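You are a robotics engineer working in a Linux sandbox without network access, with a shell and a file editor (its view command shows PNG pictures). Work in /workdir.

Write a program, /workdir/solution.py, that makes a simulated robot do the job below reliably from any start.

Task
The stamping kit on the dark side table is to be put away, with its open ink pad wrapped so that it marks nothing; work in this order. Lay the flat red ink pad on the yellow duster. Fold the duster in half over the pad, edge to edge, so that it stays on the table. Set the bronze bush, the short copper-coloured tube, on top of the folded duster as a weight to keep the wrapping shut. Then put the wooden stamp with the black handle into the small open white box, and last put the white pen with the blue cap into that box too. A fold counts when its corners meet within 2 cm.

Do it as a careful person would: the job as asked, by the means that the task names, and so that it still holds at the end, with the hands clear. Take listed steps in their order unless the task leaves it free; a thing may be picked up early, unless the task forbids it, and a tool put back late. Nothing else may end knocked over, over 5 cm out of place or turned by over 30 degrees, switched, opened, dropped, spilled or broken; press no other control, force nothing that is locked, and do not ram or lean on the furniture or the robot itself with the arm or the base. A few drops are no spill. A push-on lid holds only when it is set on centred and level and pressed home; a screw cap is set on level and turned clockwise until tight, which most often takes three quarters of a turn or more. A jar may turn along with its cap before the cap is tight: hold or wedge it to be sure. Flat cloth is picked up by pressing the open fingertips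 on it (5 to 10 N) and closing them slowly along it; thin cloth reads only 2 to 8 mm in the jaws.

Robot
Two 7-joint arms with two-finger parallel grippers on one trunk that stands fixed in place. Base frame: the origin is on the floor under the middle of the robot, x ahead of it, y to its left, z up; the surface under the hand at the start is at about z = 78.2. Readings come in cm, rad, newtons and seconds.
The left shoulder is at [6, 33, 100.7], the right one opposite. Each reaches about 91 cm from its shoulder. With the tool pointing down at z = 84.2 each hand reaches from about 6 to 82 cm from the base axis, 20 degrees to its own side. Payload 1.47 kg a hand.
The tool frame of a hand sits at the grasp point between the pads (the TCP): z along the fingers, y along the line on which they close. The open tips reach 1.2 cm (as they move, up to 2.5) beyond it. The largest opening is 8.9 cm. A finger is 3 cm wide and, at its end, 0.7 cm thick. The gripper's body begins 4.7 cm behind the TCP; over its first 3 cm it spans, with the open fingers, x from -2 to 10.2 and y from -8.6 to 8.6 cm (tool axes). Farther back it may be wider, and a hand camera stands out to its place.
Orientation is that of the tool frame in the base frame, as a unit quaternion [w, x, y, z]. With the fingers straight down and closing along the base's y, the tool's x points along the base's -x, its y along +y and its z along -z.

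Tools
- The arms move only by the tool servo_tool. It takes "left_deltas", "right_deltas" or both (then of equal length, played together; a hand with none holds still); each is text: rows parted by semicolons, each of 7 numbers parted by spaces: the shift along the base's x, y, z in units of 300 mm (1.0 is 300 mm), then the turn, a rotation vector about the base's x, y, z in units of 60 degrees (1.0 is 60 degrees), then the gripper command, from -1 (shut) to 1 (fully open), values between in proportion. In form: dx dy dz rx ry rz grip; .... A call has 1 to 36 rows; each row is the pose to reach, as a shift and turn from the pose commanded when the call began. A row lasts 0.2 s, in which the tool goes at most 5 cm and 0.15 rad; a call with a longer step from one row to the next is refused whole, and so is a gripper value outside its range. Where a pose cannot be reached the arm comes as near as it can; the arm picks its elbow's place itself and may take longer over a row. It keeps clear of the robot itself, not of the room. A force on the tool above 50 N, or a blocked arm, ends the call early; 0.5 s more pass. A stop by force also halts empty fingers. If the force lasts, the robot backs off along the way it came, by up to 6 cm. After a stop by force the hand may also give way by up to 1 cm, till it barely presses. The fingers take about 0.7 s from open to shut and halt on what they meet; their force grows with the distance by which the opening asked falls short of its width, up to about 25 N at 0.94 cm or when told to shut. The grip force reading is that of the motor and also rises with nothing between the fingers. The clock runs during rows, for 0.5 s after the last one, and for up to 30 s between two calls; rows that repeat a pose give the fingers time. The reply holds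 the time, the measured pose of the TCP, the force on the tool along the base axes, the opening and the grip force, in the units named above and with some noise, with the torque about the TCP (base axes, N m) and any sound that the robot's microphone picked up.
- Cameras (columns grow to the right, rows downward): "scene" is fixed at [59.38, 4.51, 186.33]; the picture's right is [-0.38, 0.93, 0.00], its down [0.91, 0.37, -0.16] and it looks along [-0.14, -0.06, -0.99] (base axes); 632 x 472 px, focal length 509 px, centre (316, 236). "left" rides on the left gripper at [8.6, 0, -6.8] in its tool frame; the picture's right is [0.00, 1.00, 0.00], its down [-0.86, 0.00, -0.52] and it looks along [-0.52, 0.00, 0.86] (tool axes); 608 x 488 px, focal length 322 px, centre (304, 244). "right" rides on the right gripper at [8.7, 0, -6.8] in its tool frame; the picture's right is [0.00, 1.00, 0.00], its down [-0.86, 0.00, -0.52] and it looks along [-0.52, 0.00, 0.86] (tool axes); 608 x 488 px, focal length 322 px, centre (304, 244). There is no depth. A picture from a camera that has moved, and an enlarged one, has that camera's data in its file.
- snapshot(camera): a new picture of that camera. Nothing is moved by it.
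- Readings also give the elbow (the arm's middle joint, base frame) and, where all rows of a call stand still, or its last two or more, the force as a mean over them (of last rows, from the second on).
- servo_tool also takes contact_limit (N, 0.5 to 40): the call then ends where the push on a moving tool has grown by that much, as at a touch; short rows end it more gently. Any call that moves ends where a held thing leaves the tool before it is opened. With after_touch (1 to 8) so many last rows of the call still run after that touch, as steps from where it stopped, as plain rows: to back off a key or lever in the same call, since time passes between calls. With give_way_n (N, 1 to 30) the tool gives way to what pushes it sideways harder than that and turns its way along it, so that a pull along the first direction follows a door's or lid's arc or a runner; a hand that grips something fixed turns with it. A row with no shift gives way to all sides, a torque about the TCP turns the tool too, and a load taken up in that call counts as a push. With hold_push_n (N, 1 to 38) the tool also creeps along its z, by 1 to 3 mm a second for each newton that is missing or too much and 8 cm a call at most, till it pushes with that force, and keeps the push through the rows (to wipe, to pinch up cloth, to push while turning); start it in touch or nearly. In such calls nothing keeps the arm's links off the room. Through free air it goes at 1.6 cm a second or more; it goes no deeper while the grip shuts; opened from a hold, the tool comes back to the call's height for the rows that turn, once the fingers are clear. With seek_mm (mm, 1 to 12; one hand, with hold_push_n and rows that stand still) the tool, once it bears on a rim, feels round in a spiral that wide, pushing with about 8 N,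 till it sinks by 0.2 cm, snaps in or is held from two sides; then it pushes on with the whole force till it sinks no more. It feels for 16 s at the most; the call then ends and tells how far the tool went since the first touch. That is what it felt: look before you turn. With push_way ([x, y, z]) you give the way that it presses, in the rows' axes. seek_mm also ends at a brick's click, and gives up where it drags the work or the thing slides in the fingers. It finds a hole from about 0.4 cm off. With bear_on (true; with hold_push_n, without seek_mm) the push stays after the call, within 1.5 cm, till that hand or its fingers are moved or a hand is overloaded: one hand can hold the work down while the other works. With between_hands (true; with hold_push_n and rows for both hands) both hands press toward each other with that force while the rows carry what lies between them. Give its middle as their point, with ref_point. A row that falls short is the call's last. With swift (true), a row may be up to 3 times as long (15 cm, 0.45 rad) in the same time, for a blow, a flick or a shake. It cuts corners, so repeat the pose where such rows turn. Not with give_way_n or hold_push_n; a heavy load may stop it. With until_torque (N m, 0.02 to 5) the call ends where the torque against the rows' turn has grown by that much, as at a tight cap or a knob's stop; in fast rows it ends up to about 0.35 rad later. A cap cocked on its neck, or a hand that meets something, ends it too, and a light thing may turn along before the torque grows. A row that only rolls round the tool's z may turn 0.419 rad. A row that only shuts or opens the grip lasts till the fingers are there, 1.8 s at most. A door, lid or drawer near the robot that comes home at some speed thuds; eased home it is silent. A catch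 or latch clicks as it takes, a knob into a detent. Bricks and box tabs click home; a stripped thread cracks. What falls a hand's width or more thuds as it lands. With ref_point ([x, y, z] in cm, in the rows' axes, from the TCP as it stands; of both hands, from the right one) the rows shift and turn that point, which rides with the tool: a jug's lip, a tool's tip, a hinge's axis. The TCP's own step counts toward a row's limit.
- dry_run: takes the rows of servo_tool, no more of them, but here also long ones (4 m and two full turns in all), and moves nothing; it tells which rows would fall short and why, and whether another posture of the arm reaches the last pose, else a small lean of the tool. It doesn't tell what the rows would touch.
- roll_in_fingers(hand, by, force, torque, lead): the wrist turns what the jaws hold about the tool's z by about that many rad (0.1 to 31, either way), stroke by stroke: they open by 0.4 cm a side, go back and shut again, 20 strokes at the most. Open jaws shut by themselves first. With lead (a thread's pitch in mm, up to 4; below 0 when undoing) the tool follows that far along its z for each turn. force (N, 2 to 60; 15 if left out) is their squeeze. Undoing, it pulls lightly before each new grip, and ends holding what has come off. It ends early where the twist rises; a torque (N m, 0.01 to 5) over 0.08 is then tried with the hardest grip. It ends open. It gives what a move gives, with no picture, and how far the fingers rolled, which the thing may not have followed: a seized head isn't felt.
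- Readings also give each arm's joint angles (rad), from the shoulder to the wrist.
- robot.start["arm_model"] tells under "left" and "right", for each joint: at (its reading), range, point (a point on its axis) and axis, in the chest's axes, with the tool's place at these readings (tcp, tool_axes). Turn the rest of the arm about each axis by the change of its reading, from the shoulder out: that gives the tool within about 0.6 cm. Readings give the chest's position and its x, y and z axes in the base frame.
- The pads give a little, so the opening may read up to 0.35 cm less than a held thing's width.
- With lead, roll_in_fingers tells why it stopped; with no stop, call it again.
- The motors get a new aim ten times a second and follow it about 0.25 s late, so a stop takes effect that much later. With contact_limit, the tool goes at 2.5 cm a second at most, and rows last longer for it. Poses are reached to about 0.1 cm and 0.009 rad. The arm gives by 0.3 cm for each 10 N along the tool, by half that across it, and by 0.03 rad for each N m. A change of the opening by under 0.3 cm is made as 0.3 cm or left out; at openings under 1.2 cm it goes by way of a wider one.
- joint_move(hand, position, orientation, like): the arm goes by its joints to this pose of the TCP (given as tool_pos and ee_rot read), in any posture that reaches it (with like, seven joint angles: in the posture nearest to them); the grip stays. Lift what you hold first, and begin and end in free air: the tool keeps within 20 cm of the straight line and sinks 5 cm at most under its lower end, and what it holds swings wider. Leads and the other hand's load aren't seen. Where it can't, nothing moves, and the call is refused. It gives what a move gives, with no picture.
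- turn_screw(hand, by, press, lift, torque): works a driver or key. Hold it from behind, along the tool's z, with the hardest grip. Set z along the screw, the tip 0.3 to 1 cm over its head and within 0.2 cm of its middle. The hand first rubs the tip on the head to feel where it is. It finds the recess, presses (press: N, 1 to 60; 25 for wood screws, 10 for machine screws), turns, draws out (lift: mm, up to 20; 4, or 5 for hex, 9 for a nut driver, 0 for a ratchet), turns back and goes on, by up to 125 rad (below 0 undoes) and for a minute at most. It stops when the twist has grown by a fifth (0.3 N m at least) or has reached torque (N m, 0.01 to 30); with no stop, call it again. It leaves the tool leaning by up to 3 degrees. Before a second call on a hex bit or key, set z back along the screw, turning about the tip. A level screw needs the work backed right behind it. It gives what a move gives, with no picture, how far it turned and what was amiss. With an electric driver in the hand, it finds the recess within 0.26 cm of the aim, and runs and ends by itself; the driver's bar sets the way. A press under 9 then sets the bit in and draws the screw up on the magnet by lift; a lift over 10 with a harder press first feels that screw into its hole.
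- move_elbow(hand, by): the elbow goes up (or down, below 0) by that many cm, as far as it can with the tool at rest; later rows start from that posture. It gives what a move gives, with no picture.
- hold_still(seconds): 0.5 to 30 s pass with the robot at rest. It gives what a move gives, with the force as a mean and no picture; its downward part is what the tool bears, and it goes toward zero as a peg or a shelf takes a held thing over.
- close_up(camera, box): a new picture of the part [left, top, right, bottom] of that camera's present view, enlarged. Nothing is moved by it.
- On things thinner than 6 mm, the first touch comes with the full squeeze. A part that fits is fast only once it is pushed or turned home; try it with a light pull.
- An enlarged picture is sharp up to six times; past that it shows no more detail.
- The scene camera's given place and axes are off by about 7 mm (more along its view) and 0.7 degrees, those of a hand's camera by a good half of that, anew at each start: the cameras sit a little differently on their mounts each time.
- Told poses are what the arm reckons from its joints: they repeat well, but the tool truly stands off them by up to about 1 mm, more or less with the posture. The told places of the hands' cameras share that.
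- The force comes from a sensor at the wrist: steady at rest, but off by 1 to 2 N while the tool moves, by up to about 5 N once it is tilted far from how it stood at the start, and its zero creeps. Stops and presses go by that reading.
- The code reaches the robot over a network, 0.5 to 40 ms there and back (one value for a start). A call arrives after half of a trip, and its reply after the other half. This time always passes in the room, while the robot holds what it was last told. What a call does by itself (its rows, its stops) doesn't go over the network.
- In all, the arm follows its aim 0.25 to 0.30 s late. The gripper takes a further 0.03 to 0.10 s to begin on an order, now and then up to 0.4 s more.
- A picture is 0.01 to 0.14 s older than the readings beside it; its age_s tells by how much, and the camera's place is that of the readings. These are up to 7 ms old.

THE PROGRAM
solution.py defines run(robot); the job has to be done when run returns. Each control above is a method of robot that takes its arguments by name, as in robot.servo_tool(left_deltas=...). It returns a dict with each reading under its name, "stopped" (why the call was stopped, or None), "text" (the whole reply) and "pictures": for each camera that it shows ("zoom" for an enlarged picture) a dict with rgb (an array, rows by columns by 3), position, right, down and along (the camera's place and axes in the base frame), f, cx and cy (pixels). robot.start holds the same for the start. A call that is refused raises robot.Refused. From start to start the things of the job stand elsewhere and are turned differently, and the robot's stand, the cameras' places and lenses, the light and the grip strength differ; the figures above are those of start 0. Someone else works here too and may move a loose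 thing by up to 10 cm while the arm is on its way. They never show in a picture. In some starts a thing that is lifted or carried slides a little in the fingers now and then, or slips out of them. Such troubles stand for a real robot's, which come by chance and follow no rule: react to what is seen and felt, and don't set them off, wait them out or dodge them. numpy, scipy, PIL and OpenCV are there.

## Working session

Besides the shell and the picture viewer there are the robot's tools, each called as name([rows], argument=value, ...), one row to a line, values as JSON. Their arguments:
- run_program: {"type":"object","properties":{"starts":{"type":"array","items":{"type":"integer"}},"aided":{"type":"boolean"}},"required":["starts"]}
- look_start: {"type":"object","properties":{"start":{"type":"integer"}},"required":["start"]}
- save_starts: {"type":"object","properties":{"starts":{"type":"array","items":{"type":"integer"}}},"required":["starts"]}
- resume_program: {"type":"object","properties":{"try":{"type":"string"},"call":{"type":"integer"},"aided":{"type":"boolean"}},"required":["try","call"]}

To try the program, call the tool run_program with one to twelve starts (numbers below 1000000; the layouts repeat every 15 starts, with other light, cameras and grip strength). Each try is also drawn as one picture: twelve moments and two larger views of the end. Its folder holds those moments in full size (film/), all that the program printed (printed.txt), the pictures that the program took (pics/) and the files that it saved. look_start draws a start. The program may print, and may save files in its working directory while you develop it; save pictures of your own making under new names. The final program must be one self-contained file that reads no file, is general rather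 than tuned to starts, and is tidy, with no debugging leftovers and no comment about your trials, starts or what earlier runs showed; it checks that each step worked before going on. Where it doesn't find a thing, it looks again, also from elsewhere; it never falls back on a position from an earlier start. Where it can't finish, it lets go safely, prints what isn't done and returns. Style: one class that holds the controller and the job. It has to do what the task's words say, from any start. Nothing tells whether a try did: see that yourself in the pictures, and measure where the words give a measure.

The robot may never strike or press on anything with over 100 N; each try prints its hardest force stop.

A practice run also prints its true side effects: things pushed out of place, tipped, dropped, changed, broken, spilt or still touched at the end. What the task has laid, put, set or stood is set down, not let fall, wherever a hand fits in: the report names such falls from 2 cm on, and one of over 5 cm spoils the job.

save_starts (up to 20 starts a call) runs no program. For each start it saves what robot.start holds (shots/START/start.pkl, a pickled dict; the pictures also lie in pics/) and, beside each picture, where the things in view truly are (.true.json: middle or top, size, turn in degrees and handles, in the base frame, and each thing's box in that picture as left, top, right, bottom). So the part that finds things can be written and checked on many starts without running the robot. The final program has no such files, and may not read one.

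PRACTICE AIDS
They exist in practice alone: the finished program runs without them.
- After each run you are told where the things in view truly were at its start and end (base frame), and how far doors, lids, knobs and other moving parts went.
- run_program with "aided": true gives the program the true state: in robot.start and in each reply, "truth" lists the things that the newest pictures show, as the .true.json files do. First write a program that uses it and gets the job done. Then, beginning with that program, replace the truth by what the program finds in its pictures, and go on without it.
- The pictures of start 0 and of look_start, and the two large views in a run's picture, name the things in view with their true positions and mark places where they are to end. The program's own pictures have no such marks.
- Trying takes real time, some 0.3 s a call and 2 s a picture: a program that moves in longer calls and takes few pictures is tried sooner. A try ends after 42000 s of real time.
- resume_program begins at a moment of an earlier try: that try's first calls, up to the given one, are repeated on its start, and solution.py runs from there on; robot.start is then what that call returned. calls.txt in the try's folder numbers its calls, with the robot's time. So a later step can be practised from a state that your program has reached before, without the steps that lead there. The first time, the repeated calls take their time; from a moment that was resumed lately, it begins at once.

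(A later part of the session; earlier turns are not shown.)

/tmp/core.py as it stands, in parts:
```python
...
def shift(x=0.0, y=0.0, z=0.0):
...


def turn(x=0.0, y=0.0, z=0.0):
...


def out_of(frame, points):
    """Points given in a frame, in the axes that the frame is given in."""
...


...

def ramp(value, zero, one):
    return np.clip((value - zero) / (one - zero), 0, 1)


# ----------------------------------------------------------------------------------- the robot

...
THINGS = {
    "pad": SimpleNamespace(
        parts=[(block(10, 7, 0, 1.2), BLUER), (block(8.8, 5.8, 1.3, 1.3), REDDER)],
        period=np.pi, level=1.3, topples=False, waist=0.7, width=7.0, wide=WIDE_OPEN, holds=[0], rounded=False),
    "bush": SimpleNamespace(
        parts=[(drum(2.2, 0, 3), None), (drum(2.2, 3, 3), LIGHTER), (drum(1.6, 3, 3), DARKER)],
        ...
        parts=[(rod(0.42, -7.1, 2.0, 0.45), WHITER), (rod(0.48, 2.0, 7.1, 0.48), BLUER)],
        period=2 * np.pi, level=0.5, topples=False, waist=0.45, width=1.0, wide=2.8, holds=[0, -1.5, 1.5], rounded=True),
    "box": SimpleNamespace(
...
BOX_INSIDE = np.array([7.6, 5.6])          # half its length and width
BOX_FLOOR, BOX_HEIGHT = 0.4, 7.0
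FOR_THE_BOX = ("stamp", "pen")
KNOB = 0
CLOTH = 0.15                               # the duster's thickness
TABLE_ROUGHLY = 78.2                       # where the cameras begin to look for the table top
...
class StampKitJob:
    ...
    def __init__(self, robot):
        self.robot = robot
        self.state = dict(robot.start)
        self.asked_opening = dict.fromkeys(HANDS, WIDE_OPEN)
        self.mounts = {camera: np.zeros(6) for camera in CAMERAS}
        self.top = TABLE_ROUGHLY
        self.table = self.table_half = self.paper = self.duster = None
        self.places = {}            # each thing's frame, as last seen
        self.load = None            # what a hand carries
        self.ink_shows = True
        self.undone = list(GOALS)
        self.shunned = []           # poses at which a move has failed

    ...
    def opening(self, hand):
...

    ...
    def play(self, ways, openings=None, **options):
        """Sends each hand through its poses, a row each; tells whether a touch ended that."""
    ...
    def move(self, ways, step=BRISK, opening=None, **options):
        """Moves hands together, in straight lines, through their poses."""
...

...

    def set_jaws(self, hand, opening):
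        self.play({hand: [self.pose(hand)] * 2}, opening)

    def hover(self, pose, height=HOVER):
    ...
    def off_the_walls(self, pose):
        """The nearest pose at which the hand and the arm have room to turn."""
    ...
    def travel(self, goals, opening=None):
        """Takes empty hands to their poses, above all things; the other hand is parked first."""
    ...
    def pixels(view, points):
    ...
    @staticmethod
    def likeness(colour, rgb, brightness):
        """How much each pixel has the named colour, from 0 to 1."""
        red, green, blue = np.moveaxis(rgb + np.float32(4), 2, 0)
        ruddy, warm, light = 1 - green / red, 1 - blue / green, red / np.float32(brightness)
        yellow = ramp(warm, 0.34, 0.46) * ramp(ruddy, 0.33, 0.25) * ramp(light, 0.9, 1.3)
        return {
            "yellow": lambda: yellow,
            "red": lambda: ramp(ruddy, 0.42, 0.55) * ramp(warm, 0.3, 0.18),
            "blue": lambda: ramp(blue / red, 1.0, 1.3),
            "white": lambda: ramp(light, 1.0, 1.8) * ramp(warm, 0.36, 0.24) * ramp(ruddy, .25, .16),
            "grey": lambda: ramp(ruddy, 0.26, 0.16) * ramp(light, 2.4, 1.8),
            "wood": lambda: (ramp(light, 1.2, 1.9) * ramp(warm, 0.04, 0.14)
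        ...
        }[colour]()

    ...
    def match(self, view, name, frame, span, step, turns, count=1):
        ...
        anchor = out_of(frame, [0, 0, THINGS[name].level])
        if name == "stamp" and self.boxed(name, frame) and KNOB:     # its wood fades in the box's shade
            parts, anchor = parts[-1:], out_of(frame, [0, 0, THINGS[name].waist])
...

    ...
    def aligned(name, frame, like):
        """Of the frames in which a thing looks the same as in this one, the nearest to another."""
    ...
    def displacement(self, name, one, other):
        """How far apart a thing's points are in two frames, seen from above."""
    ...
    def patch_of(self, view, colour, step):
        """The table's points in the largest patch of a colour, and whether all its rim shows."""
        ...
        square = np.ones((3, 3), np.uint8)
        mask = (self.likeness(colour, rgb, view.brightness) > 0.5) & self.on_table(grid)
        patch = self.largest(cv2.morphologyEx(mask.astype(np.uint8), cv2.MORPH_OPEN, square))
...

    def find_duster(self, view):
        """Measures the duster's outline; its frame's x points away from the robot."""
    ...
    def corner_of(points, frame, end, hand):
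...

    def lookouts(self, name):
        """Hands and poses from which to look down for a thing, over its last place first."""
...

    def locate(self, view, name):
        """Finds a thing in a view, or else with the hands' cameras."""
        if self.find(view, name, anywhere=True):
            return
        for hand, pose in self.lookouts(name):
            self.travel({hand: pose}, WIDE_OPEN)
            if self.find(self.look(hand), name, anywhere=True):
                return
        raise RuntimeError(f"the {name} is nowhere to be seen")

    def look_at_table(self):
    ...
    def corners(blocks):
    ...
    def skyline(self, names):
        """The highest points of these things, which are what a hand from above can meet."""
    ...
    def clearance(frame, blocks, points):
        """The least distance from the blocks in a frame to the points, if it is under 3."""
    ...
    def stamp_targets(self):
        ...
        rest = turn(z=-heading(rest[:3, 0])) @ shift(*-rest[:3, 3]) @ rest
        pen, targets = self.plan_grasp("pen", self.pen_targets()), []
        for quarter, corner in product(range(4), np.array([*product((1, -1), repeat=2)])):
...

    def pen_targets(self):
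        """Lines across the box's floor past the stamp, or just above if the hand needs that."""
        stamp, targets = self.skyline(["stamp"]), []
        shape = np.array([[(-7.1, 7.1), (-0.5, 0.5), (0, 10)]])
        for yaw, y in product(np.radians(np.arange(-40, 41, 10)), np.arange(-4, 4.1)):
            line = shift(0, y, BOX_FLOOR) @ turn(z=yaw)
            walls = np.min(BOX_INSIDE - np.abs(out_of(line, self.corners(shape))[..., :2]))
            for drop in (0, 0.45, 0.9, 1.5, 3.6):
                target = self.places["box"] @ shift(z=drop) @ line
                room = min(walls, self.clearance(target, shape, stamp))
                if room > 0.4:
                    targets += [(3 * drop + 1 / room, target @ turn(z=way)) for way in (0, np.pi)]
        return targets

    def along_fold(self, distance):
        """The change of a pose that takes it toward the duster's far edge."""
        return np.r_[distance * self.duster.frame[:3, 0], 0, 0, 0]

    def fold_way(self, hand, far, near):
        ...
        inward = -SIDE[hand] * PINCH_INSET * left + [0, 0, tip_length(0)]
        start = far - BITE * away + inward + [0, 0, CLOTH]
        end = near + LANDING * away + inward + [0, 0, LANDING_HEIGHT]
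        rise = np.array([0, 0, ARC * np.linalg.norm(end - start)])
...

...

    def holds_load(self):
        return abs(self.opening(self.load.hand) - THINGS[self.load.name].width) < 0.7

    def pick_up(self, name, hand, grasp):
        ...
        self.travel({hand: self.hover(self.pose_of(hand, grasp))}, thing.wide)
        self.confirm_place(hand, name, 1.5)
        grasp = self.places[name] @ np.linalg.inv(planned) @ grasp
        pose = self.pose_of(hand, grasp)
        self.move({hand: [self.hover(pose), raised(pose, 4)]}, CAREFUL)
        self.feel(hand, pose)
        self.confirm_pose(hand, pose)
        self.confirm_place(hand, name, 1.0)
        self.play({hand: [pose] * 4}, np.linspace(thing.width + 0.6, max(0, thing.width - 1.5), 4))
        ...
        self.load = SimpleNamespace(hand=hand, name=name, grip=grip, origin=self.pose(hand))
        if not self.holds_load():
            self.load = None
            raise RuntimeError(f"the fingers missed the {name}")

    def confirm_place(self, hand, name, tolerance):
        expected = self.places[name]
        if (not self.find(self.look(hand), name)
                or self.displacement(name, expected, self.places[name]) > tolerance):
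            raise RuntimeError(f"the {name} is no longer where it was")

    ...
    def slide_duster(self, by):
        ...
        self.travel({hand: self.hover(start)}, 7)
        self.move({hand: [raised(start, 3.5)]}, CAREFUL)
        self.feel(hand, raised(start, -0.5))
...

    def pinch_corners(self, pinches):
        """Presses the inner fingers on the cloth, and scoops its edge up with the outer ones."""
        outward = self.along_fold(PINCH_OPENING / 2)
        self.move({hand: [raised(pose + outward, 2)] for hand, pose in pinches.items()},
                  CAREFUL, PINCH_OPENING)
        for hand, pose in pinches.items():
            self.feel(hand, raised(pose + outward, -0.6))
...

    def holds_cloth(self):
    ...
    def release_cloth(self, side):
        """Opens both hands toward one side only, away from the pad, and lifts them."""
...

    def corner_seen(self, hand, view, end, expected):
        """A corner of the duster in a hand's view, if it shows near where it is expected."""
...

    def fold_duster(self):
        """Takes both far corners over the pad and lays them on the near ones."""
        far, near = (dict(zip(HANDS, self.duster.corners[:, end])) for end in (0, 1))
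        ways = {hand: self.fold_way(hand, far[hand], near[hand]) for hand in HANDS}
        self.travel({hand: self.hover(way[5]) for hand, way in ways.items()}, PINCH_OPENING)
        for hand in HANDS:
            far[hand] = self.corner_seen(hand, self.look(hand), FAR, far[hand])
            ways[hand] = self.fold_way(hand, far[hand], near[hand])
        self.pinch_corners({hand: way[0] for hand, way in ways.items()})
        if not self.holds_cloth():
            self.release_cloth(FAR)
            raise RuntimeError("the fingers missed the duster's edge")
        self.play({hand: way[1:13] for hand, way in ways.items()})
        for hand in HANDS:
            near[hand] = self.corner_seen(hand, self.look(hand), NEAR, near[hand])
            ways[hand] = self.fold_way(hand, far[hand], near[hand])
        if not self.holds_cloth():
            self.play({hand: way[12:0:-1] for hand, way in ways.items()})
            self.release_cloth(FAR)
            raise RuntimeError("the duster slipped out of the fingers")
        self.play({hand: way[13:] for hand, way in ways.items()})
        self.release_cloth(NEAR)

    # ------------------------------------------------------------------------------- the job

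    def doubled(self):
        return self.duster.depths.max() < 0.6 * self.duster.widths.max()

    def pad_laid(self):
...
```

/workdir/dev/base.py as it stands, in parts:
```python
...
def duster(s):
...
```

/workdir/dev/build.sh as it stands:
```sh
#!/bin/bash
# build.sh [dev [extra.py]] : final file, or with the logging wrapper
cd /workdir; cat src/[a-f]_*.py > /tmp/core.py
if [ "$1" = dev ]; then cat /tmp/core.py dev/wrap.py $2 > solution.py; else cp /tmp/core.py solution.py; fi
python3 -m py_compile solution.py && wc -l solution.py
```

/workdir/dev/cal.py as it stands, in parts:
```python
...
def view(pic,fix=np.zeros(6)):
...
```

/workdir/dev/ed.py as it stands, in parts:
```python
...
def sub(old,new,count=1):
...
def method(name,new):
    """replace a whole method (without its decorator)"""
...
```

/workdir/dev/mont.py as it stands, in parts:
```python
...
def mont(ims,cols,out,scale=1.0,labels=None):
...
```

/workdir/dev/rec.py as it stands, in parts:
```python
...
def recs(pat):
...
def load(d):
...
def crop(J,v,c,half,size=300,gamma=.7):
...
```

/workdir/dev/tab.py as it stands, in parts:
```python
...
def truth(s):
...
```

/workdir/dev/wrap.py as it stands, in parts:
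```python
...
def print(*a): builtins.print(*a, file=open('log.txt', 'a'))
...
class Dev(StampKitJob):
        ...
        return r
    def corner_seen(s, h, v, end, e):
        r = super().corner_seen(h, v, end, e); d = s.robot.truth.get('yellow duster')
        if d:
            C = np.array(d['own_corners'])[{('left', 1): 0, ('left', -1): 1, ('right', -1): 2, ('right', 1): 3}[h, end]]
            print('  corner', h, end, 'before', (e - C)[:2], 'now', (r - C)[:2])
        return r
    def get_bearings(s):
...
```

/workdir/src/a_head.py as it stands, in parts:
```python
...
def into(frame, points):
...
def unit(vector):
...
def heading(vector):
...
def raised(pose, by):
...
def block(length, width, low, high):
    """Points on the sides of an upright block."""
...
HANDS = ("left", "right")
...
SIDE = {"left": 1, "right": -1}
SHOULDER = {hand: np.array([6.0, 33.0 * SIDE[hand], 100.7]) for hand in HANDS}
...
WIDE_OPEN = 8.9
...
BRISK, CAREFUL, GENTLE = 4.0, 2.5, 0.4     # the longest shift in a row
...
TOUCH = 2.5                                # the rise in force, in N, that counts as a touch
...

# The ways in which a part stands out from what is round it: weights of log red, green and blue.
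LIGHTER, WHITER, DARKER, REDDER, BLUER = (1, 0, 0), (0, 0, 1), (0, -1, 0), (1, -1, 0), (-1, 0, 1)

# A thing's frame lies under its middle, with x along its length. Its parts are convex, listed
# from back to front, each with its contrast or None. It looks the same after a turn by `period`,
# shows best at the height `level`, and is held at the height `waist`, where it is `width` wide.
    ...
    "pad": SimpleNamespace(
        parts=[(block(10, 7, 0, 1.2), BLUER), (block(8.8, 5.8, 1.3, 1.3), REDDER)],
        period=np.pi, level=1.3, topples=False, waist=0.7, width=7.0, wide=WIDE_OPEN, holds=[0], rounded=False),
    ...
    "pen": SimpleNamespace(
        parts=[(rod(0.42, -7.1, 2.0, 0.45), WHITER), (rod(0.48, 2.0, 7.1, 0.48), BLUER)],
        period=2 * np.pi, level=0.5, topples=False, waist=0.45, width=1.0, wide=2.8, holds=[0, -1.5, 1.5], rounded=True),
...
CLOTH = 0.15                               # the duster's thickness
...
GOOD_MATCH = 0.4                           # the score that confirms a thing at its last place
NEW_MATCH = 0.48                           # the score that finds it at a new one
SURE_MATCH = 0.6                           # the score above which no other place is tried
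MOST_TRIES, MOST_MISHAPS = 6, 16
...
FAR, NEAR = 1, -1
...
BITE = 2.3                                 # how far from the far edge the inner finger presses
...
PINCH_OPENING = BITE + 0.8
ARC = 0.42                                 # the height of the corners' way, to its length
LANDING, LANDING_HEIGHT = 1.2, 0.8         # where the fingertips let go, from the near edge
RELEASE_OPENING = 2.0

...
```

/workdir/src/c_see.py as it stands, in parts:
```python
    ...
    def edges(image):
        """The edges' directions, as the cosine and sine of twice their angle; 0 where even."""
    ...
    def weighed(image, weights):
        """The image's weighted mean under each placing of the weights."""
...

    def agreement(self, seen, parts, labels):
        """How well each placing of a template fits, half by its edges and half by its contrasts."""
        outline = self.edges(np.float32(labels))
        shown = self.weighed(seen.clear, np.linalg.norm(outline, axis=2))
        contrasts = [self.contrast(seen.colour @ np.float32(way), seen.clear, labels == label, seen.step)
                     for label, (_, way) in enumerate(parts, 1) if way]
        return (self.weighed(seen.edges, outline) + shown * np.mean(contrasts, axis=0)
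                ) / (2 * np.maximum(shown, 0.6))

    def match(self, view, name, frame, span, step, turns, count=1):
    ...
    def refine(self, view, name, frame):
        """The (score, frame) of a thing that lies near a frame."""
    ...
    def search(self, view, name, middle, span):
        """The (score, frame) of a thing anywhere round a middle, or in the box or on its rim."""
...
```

```bash
cd /workdir && export OMP_NUM_THREADS=1 OPENBLAS_NUM_THREADS=1; time timeout 570 python3 dev/tpos.py pad,bush,stamp,pen,box 7 knob
```

```text
('box', False, 0.0) 29 true [0.39 0.45 0.6  0.74] err 0.29 false 0.20 0.16 0.14 0.12 0.27 0.15 t 2.4
('box', True, 0.0) 14 true [0.59 0.61 0.66 0.71] err 0.18 false 0.30 0.31 0.31 t 1.9
('bush', False, 0.0) 29 true [0.64 0.77 0.83 0.85] err 0.25 false 0.26 0.29 0.36 0.25 0.31 t 1.2
('bush', False, 1.6) 13 true [0.59 0.59 0.66 0.72] err 0.36 false 0.34 t 1.2
('bush', True, 0.0) 12 true [0.81 0.81 0.82 0.85] err 0.32 false 0.34 0.31 0.34 t 1.0
('bush', True, 1.6) 12 true [0.62 0.62 0.65 0.69] err 0.11 false 0.38 0.29 0.33 t 1.0
('pad', False, 0.0) 25 true [0.67 0.7  0.76 0.81] err 0.23 false 0.26 0.30 t 1.4
('pad', True, 0.0) 15 true [0.71 0.71 0.73 0.76] err 0.25 false 0.25 0.24 t 1.3
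('pad', True, 0.1) 12 true [0.75 0.75 0.77 0.85] err 0.11 false 0.25 0.30 0.27 0.30 0.32 t 1.3
('pen', False, 0.0) 47 true [0.82 0.84 0.88 0.9 ] err 0.33 false 0.47 0.46 0.31 0.51 0.48 0.45 0.28 t 4.3
('pen', False, 0.4) 3 true [0.73 0.73 0.74 0.74] err 0.18 false t 0.0
('pen', True, 0.0) 18 true [0.82 0.84 0.86 0.88] err 0.29 false 0.55 t 4.0
('pen', True, 0.4) 6 true [0.61 0.65 0.72 0.75] err 0.33 false 0.63! t 4.2
('stamp', False, 0.0) 30 true [0.52 0.55 0.61 0.7 ] err 0.18 false 0.18 t 4.1
('stamp', False, 0.4) 22 true [0.44 0.51 0.63 0.78] err 0.68 false 0.27 0.34 t 3.6
('stamp', True, 0.0) 12 true [0.6  0.63 0.67 0.75] err 0.25 false t 0.0
('stamp', True, 0.4) 10 true [0.56 0.57 0.62 0.72] err 0.43 false 0.34 0.38 0.39 t 3.1
real	2m6.426s
user	4m5.517s
sys	0m0.376s
```

View /tmp/m.png

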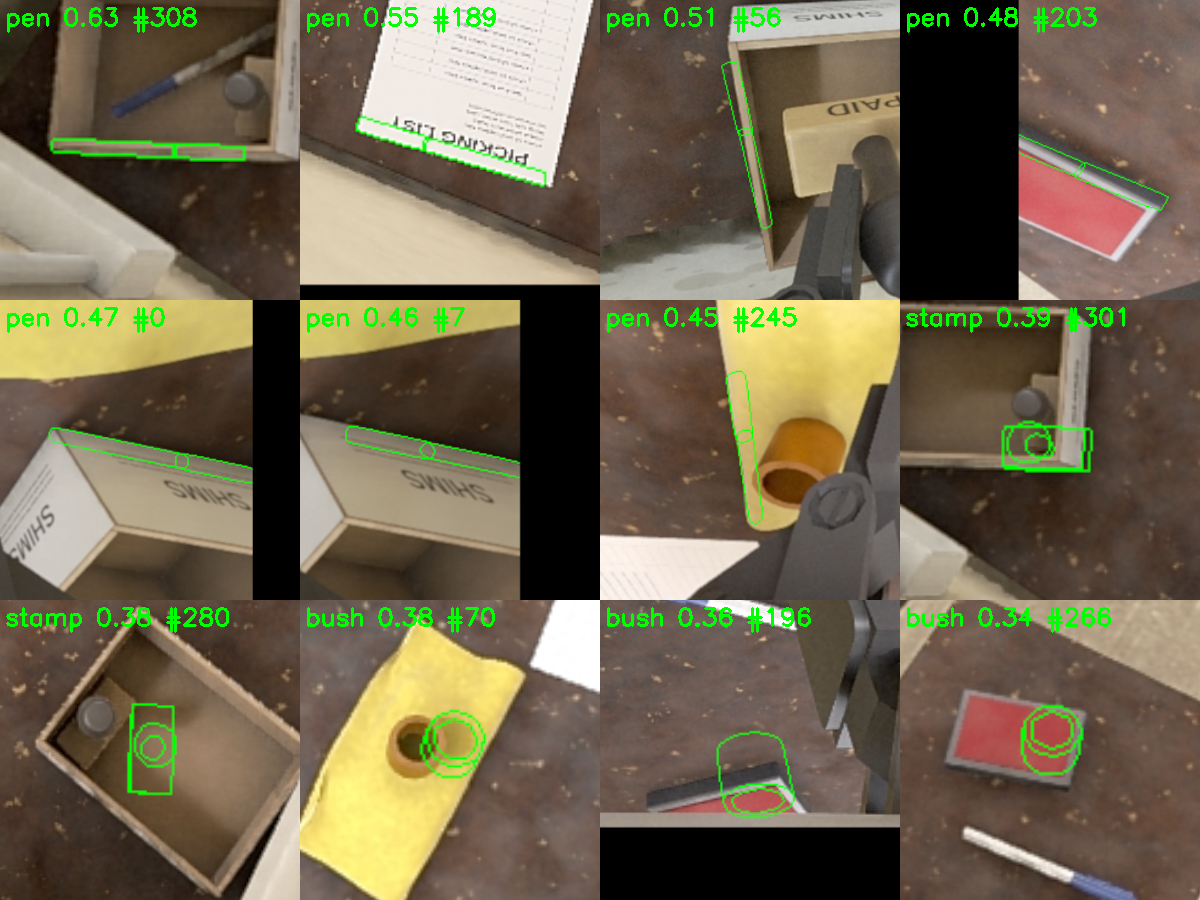

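```bash
cd /workdir && cat > /tmp/e.py <<'E'
import sys; sys.path.insert(0,'dev')
from ed import *
sub('''# The ways in which a part stands out from what is round it: weights of log red, green and blue.
LIGHTER, WHITER, DARKER, REDDER, BLUER = (1, 0, 0), (0, 0, 1), (0, -1, 0), (1, -1, 0), (-1, 0, 1)
''','''# How a part stands out from what is round it: weights of log red, green and blue, and by how
# much at least.
LIGHT, WHITE, DARK = ((1, 0, 0), 0.1), ((0, 0, 1), 0.1), ((0, -1, 0), 0.2)
GREY, BLUE, RED = ((-1, 0, 1), 0.0), ((-1, 0, 1), 0.3), ((1, -1, 0), 0.3)
''')
sub('(block(10, 7, 0, 1.2), BLUER), (block(8.8, 5.8, 1.3, 1.3), REDDER)','(block(10, 7, 0, 1.2), GREY), (block(8.8, 5.8, 1.3, 1.3), RED)')
sub('LIGHTER','LIGHT',0); sub('DARKER','DARK'); sub('WHITER','WHITE'); sub('0.48), BLUER','0.48), BLUE'); sub('BLUER','GREY')
method('contrast','''
    def contrast(self, seen, inside, weights, least):
        """How clearly an area stands out from the band round it, from -1 to 1, at each placing."""
        image = seen.colour @ np.float32(weights)
        band = cv2.dilate(np.uint8(inside), None, iterations=round(0.6 / seen.step)) - inside
        shown, sums, squares = np.array([[self.weighed(seen.clear * image ** power, area)
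                                          for area in (inside, band)] for power in range(3)])
        means, mean_squares = [sums, squares] / np.maximum(shown, 0.01)
        rise = (means[0] - means[1]) * (shown.min(0) > 0.2)
        variance = np.abs(mean_squares - means ** 2).sum(0)
        return np.clip(5 * (rise - least), -1, rise / np.sqrt(rise ** 2 + 2 * variance + 0.01))
''')
method('agreement','''
    def agreement(self, seen, parts, labels):
        """How well a template fits at each placing, half by its edges and half by its contrasts."""
        outline = self.edges(np.float32(labels))
        shown = self.weighed(seen.clear, np.linalg.norm(outline, axis=2))
        contrast = np.mean([self.contrast(seen, labels == label, *look)
                            for label, (_, look) in enumerate(parts, 1) if look], axis=0)
        return (self.weighed(seen.edges, outline) + shown * contrast) / np.maximum(2 * shown, 1.2)
''')
E
python3 /tmp/e.py; dev/build.sh dev; export OMP_NUM_THREADS=1 OPENBLAS_NUM_THREADS=1; time timeout 570 python3 dev/tpos.py pad,bush,stamp,pen,box 4 knob
```

```text
1337 solution.py
('box', False, 0.0) 29 true [0.39 0.45 0.6  0.74] err 0.29 false 0.24 0.18 0.01 0.08 0.14 0.13 t 2.4
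('box', True, 0.0) 14 true [0.59 0.61 0.66 0.71] err 0.18 false 0.29 0.29 0.31 0.31 0.30 t 1.9
('bush', False, 0.0) 29 true [0.64 0.77 0.83 0.85] err 0.25 false 0.28 0.31T 0.20 0.36 0.24 0.25 0.00 0.21T 0.30 t 1.2
('bush', False, 1.6) 13 true [0.59 0.59 0.66 0.72] err 0.36 false t 0.0
('bush', True, 0.0) 12 true [0.81 0.81 0.82 0.85] err 0.32 false 0.30T 0.22 t 1.0
('bush', True, 1.6) 12 true [0.62 0.62 0.65 0.69] err 0.11 false 0.19 t 1.0
('pad', False, 0.0) 25 true [0.67 0.7  0.76 0.81] err 0.23 false -0.00 0.02 0.12 0.16 -0.01 t 1.4
('pad', True, 0.0) 15 true [0.71 0.71 0.73 0.76] err 0.25 false 0.01 -0.00 0.00 0.00 -0.00 -0.01 -0.00 t 1.3
('pad', True, 0.1) 12 true [0.75 0.75 0.77 0.85] err 0.11 false 0.00 0.00 t 1.3
('pen', False, 0.0) 47 true [0.71 0.84 0.88 0.9 ] err 0.33 false 0.18 0.04 0.32 0.12 0.11 0.24 0.12 0.30 0.02 0.33 0.25 0.30 0.26 0.12 0.00 t 4.2
('pen', False, 0.4) 3 true [0.73 0.73 0.74 0.74] err 0.18 false 0.23 0.26 t 4.3
('pen', True, 0.0) 18 true [0.82 0.84 0.86 0.88] err 0.29 false 0.38 0.28 t 4.1
('pen', True, 0.4) 6 true [0.61 0.65 0.72 0.75] err 0.33 false 0.32 0.29 t 4.1
('stamp', False, 0.0) 30 true [0.52 0.55 0.61 0.7 ] err 0.18 false 0.39T 0.15 0.30 0.21 0.22T 0.40 0.21! 0.29 t 3.7
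('stamp', False, 0.4) 22 true [0.44 0.51 0.63 0.78] err 0.68 false 0.26T 0.28 0.40T 0.34 t 3.6
('stamp', True, 0.0) 12 true [0.6  0.63 0.67 0.75] err 0.25 false 0.32 0.39 0.39 0.46 t 3.0
('stamp', True, 0.4) 10 true [0.56 0.57 0.62 0.72] err 0.43 false 0.37 0.35 0.31 0.34 t 3.1
real	3m54.955s
user	7m40.700s
sys	0m0.580s
```

View /tmp/m.png

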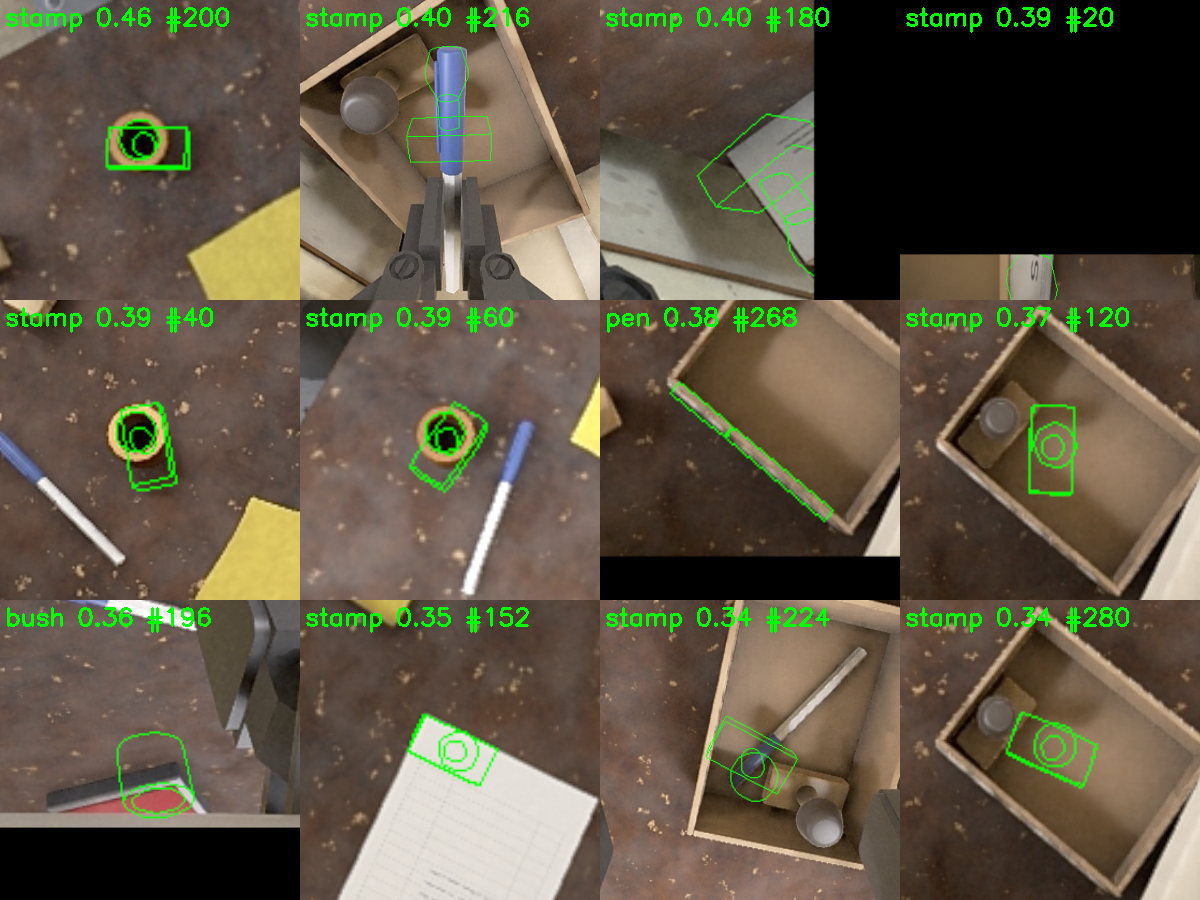

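```bash
cd /workdir && cat > /tmp/e.py <<'E'
import sys; sys.path.insert(0,'dev')
from ed import *
sub('\nKNOB = 0',''); sub(' and KNOB:     #',':     #')
sub('holds=[0, -1.5, 1.5], rounded=True','holds=[0, -1.5, 1.5], rounded=False')
method('pen_targets','''
    def pen_targets(self):
        """Lines across the box's floor past the stamp, or just above if the hand needs that."""
        stamp, targets = self.skyline(["stamp"]), []
        shape = np.array([[(-7.1, 7.1), (-0.5, 0.5), (0, 10)]])
        axis = shift(z=THINGS["pen"].waist)
        attitudes = [turn(z=way) @ axis @ turn(x=roll) @ np.linalg.inv(axis)
                     for roll, way in product((0, 0.15, -0.15, 0.3, -0.3), (0, np.pi))]
        for yaw, y in product(np.radians(np.arange(-40, 41, 10)), np.arange(-4, 4.1)):
            line = shift(0, y, BOX_FLOOR) @ turn(z=yaw)
            walls = np.min(BOX_INSIDE - np.abs(out_of(line, self.corners(shape))[..., :2]))
            for drop in (0, 0.45, 0.9, 1.5, 2.5, 3.6):
                target = self.places["box"] @ shift(z=drop) @ line
                room = min(walls, self.clearance(target, shape, stamp))
                if room > 0.4:
                    targets += [(3 * drop + 1 / room, target @ attitude) for attitude in attitudes]
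        return targets
''')
method('likeness','''
    def likeness(colour, rgb, brightness):
        """Which pixels have the colour of the duster, the ink or the paper."""
        red, green, blue = np.moveaxis(rgb + 4.0, 2, 0)
        return {
            "yellow": (blue < 0.6 * green) & (green > 0.71 * red) & (red > 1.1 * brightness),
            "red": (green < 0.52 * red) & (blue > 0.76 * green),
            "white": (red > 1.4 * brightness) & (blue > 0.7 * green) & (green > 0.8 * red),
        }[colour]
''')
sub('def likeness(','def coloured(')
sub('(self.likeness(colour, rgb, view.brightness) > 0.5)','self.coloured(colour, rgb, view.brightness)')
sub('''def ramp(value, zero, one):
    return np.clip((value - zero) / (one - zero), 0, 1)


''','')
E
python3 /tmp/e.py; dev/build.sh dev; grep -n "ramp\|likeness" /tmp/core.py; python3 dev/tplan.py 4 7 10 25 12 2
cat > /tmp/a.py <<'E'
import sys; sys.path.insert(0,'dev')
from rec import *
ims=[];lab=[]
for run in ('011_start2','011_start4'):
  for d in recs(run):
    if 'yellow duster' not in d['truth'] or d['job']['duster'] is None: continue
    if not (48<d['n']<91 if run[-1]=='2' else 69<d['n']<112): continue
    J,v=load(d); c=np.array(d['truth']['yellow duster']['own_corners'][3]); p=J.pixels(v,c)
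    if 0<p[0]<600 and 0<p[1]<480 and (d['cam']!='scene' or not d['job']['load']): ims.append(crop(J,v,c,6,380)); lab.append(f"{run[4:]} {d['n']} {d['cam']}")
mont(ims,4,'/tmp/m.png',1,lab)
E
python3 /tmp/a.py
```

```text
1324 solution.py
4 [-4.61  1.13] [] 0.2s | pad:l c0.2 l0.00 0.0s | bush:r c0.4 l0.00 0.1s | stamp:r c9.2 l0.00 0.4s | pen:r c7.1 l0.30 z0.9 2.2s
7 [-5.99 -0.25] ['pen'] 0.5s | pen:r c2.8 l0.00 z0.0 0.1s | pad:l c0.2 l0.00 0.0s | bush:r c0.4 l0.00 0.2s | stamp:r c7.8 l0.15 0.2s | pen:r c6.1 l0.30 z0.9 1.5s
10 [-13.23   3.08] ['pen'] 0.7s | pen:r c4.2 l0.00 z0.0 0.1s | pad:l c0.2 l0.00 0.0s | bush:r c0.4 l0.00 0.2s | stamp:r c9.1 l0.45 0.4s | pen:r c5.8 l0.30 z0.9 1.0s
25 [-13.23   3.08] ['pen'] 0.7s | pen:r c4.2 l0.00 z0.0 0.1s | pad:l c0.2 l0.00 0.0s | bush:r c0.4 l0.00 0.2s | stamp:r c9.1 l0.45 0.4s | pen:r c5.8 l0.30 z0.9 1.0s
12 [0. 0.] [] 0.0s | pad:l c0.2 l0.00 0.0s | bush:r c0.4 l0.00 0.2s | stamp:r c9.3 l0.15 0.6s | pen:r c6.0 l0.30 z0.9 2.2s
2 [-1.49  0.19] [] 0.0s | pad:l c0.2 l0.00 0.0s | bush:r c0.4 l0.00 0.1s | stamp:r c7.8 l0.00 0.3s | pen:r c6.4 l0.00 z1.3 2.8s
```

View /tmp/m.png

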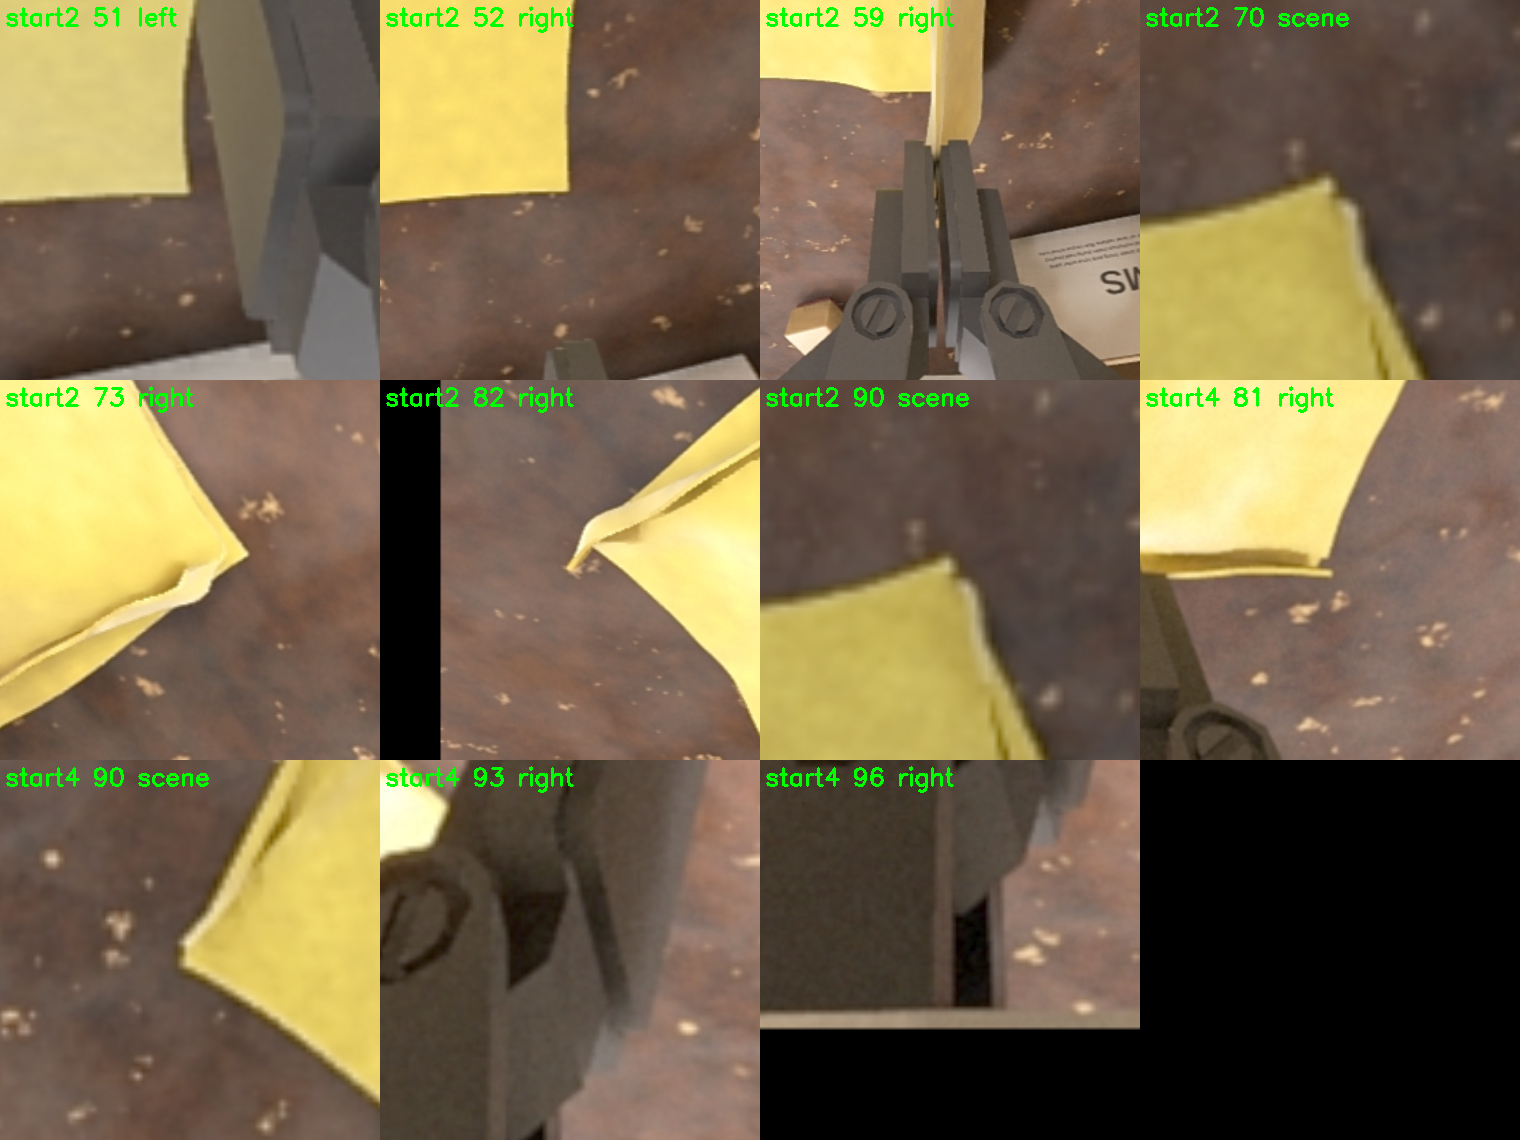

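```bash
cd /workdir && grep -h "  corner" runs/0{09,11}_start*/log.txt | awk '{print $2,$3}' | sort | uniq -c; grep -h "  corner" runs/0{09,11}_start*/log.txt | python3 -c "
import sys,re
for l in sys.stdin:
    m=re.search(r'before (.*) now (.*)',l)
    if m[1]==m[2]: print(l.strip())"
cat > /tmp/a.py <<'E'
import sys,re; sys.path.insert(0,'dev')
from rec import *
for run in sorted(glob.glob('runs/011*')):
    run=run[5:]; D=list(recs(run)); m=re.search(r'STEP (\d+) \S+ fold',open(f'runs/{run}/log.txt').read()); H=[d for d in D if d['n']>int(m[1])][:4]; o=[]
    for d in H:
        J,v=load(d); sc,F=J.refine(v,'pad',J.places['pad']); o.append(f"{d['cam']} {sc:.2f} {J.displacement('pad',F,J.places['pad']):.2f}")
    print(run,*o)
    if run.endswith('t2'): mont([load(d)[1].rgb[...,::-1] for d in H],4,'/tmp/m.png',.6)
E
python3 /tmp/a.py
```

```text
     12 left -1
     12 left 1
     12 right -1
     12 right 1
011_start10 left 0.75 0.08 right 0.73 0.00 left 0.60 0.20 right 0.78 0.20
011_start11 left 0.72 0.41 right 0.71 0.20 left 0.70 0.28 right 0.80 0.08
011_start12 left 0.74 0.18 right 0.66 0.08 left 0.72 0.30 right 0.74 0.20
011_start2 left 0.71 0.21 right 0.65 0.17 left 0.66 0.14 right 0.73 0.08
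011_start4 left 0.70 0.46 right 0.67 0.20 left 0.64 0.45 right 0.75 0.34
011_start7 left 0.72 0.24 right 0.70 0.28 left 0.74 0.36 right 0.78 0.40
```

View /tmp/m.png

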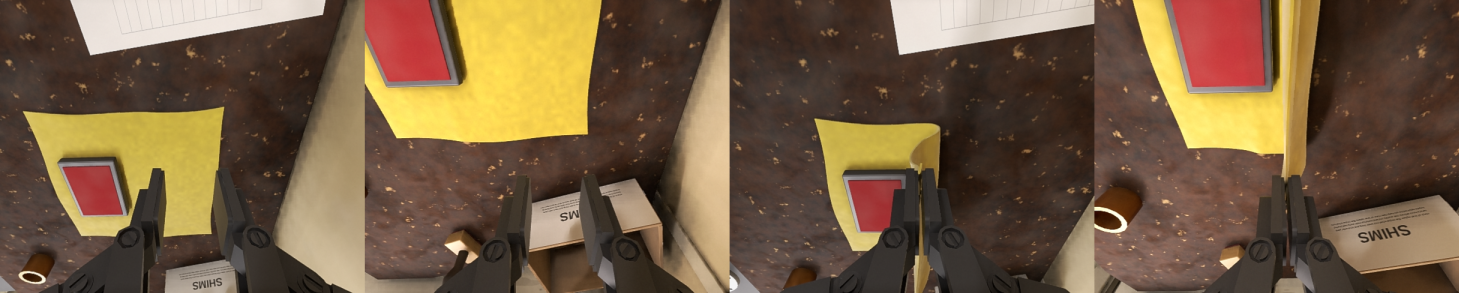

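```bash
cd /workdir && cat > /tmp/e.py <<'E'
import sys; sys.path.insert(0,'dev')
from ed import *
sub('SURE_MATCH = 0.6 ','SURE_MATCH = 0.55')
sub('''    def set_jaws(self''','''    def descend(self, ways):
        """Lowers hands through what should be free air."""
        if self.move(ways, CAREFUL, contact_limit=2 * TOUCH):
            raise RuntimeError("a hand met something on its way down")

    def set_jaws(self''')
sub('self.move({hand: [self.hover(pose), raised(pose, 4)]}, CAREFUL)','self.descend({hand: [self.hover(pose), raised(pose, 4)]})')
sub('self.move({hand: [raised(start, 3.5)]}, CAREFUL)','self.descend({hand: [raised(start, 3.5)]})')
sub('''        self.move({hand: [raised(pose + outward, 2)] for hand, pose in pinches.items()},
                  CAREFUL, PINCH_OPENING)
''','''        self.descend({hand: [self.hover(pose + outward), raised(pose + outward, 2)]
                      for hand, pose in pinches.items()})
''')
sub('''    def holds_load(self):
        return abs(self.opening(self.load.hand) - THINGS[self.load.name].width) < 0.7
''','''    def holds_load(self, tolerance):
        return abs(self.opening(self.load.hand) - THINGS[self.load.name].width) < tolerance
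''')
sub('''        if not self.holds_load():
            self.load = None''','''        if not self.holds_load(0.35):
            self.load = None''')
sub('if not self.holds_load():','if not self.holds_load(0.7):')
sub('self.confirm_place(hand, name, 1.5)','self.confirm_place(self.look(hand), name, 1.5)')
sub('self.confirm_place(hand, name, 1.0)','self.confirm_place(self.look(hand), name, 1.0)')
sub('''    def confirm_place(self, hand, name, tolerance):
        expected = self.places[name]
        if (not self.find(self.look(hand), name)
''','''    def confirm_place(self, view, name, tolerance):
        expected = self.places[name]
        if (not self.find(view, name)
''')
method('corner_seen','''
    def corners_seen(self, end, expected):
        """The duster's corners at one end, as the hands see them; the pad must not have moved."""
        corners = []
        for hand, place in zip(HANDS, expected):
            view = self.look(hand)
            points, _ = self.patch_of(view, "yellow", 0.12)
            corners.append(self.corner_of(points, self.duster.frame, end, hand)
                           if len(points) else np.inf)
            if np.linalg.norm(corners[-1] - place) > 2.5:
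                raise RuntimeError("the duster is no longer where it was")
        self.confirm_place(view, "pad", 2.5)
        return corners

    def fold_ways(self, far, near):
        return dict(zip(HANDS, map(self.fold_way, HANDS, far, near)))
''')
method('fold_duster','''
    def fold_duster(self):
        """Takes both far corners over the pad and lays them on the near ones."""
        if self.duster.depths.min() < 0.85 * self.duster.widths.max():
            raise RuntimeError("the duster lies neither flat nor folded in half")
        far, near = self.duster.corners.swapaxes(0, 1)
        self.travel({hand: self.hover(way[5]) for hand, way in self.fold_ways(far, near).items()},
                    PINCH_OPENING)
        far = self.corners_seen(FAR, far)
        ways = self.fold_ways(far, near)
        self.pinch_corners({hand: way[0] for hand, way in ways.items()})
        if not self.holds_cloth():
            self.release_cloth(FAR)
            self.bite = min(self.bite + 0.25, PINCH_OPENING - 0.2)
            raise RuntimeError("the fingers missed the duster's edge")
        try:
            self.play({hand: way[1:13] for hand, way in ways.items()})
            ways = self.fold_ways(far, self.corners_seen(NEAR, near))
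            if not self.holds_cloth():
                raise RuntimeError("the duster slipped out of the fingers")
            self.play({hand: way[13:] for hand, way in ways.items()})
        except RuntimeError:
            row = np.linalg.norm(ways["left"] - self.pose("left"), axis=1).argmin()
            self.play({hand: way[row::-1] for hand, way in ways.items()})
            self.release_cloth(FAR)
            raise
        self.release_cloth(NEAR)
''')
sub('''        start = far - BITE * away + inward + [0, 0, CLOTH]
        end = near + LANDING * away + inward + [0, 0, LANDING_HEIGHT]''','''        start = far - self.bite * away + inward + [0, 0, CLOTH]
        end = near + (self.bite - HEM) * away + inward + [0, 0, LANDING_HEIGHT]''')
sub('''LANDING, LANDING_HEIGHT = 1.2, 0.8         # where the fingertips let go, from the near edge
''','''HEM = 1.1                                  # how much of that stays turned up
LANDING_HEIGHT = 0.8                       # the fingertips' height when they let go
''')
sub('''        self.ink_shows = True
''','''        self.ink_shows = True
        self.bite = BITE
''')
method('find','''
    def find(self, view, name, area=None):
        """Updates a thing's place if the view shows it there, or in an area (middle, span)."""
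        if name == "duster":
            return self.find_duster(view)
        last, score, frame = self.places.get(name), -1, None
        if last is not None:
            score, frame = self.refine(view, name, last)
        if score < SURE_MATCH or self.displacement(name, last, frame) > 1:
            other_score, other = self.search(view, name, *area or (last[:3, 3], 13))
            if other_score > max(score + 0.03, NEW_MATCH):
                score = other_score
                frame = other if last is None else self.aligned(name, other, last)
        if score > GOOD_MATCH:
            self.places[name] = frame
        return score > GOOD_MATCH
''')
method('lookouts','''
    def look_down_on(self, spot):
        """A hand's view of a spot on the table, from nearly straight above."""
        hand = "left" if into(self.table, spot)[1] > 5 else "right"
        out = (spot - SHOULDER[hand])[:2]
        x, y = SHOULDER[hand][:2] + unit(out) * np.clip(np.linalg.norm(out) - 4, 30, 70)
        pose = np.r_[x, y, self.top + 17, heading(out) + SIDE[hand] * np.pi, 0.35 * unit(out)]
        self.travel({hand: self.off_the_walls(pose)}, WIDE_OPEN)
        return self.look(hand)
''')
method('locate','''
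    def locate(self, view, name):
        """Finds a thing in a view of the whole table, or else with the hands' cameras."""
        if self.find(view, name, (self.table[:3, 3], self.table_half + 8)):
            return
        spots = [self.places[known][:3, 3] for known in (name, "box") if known in self.places]
        spots += [out_of(self.table, [x, y, 0]) for y in (0, -24, 24) for x in (-12, 12)]
        if not any(self.find(self.look_down_on(spot), name, (spot, 18)) for spot in spots):
            raise RuntimeError(f"the {name} is nowhere to be seen")
''')
sub('''    def corner_seen(s, h, v, end, e):
        r = super().corner_seen(h, v, end, e); d = s.robot.truth.get('yellow duster')
        if d:
            C = np.array(d['own_corners'])[{('left', 1): 0, ('left', -1): 1, ('right', -1): 2, ('right', 1): 3}[h, end]]
            print('  corner', h, end, 'before', (e - C)[:2], 'now', (r - C)[:2])
''','''    def corners_seen(s, end, e):
        r = super().corners_seen(end, e); d = s.robot.truth.get('yellow duster')
        if d:
            C = np.array(d['own_corners'])[[0, 3] if end == 1 else [1, 2]]
            print('  corner', end, 'before', *(e - C)[:, :2], 'now', *(r - C)[:, :2])
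''')
E
python3 /tmp/e.py; dev/build.sh dev
cat > dev/sum.sh <<'E'
#!/bin/bash
# sum.sh NNN : short account of a run's tries
for d in /workdir/runs/$1_*; do echo "== $(basename $d) $(grep CLOTH $d/log.txt | tail -1 | cut -c13-)"; grep -E "STEP|Trying|Not done|job is|let go pen|Error|Trace|DROP" $d/log.txt | sed -E 's/STEP ([0-9]+) [0-9.]+ (.*) cpu.*/\1 \2/; s/ the / /g; s/ (on|over|into) (duster|pad|box)//; s/let go pen.*foot/foot/; s/; commanded.*//' | tr -s ' ' | paste -sd'|' | cut -c1-1100; done
E
chmod +x dev/sum.sh
```

```text
1338 solution.py
```

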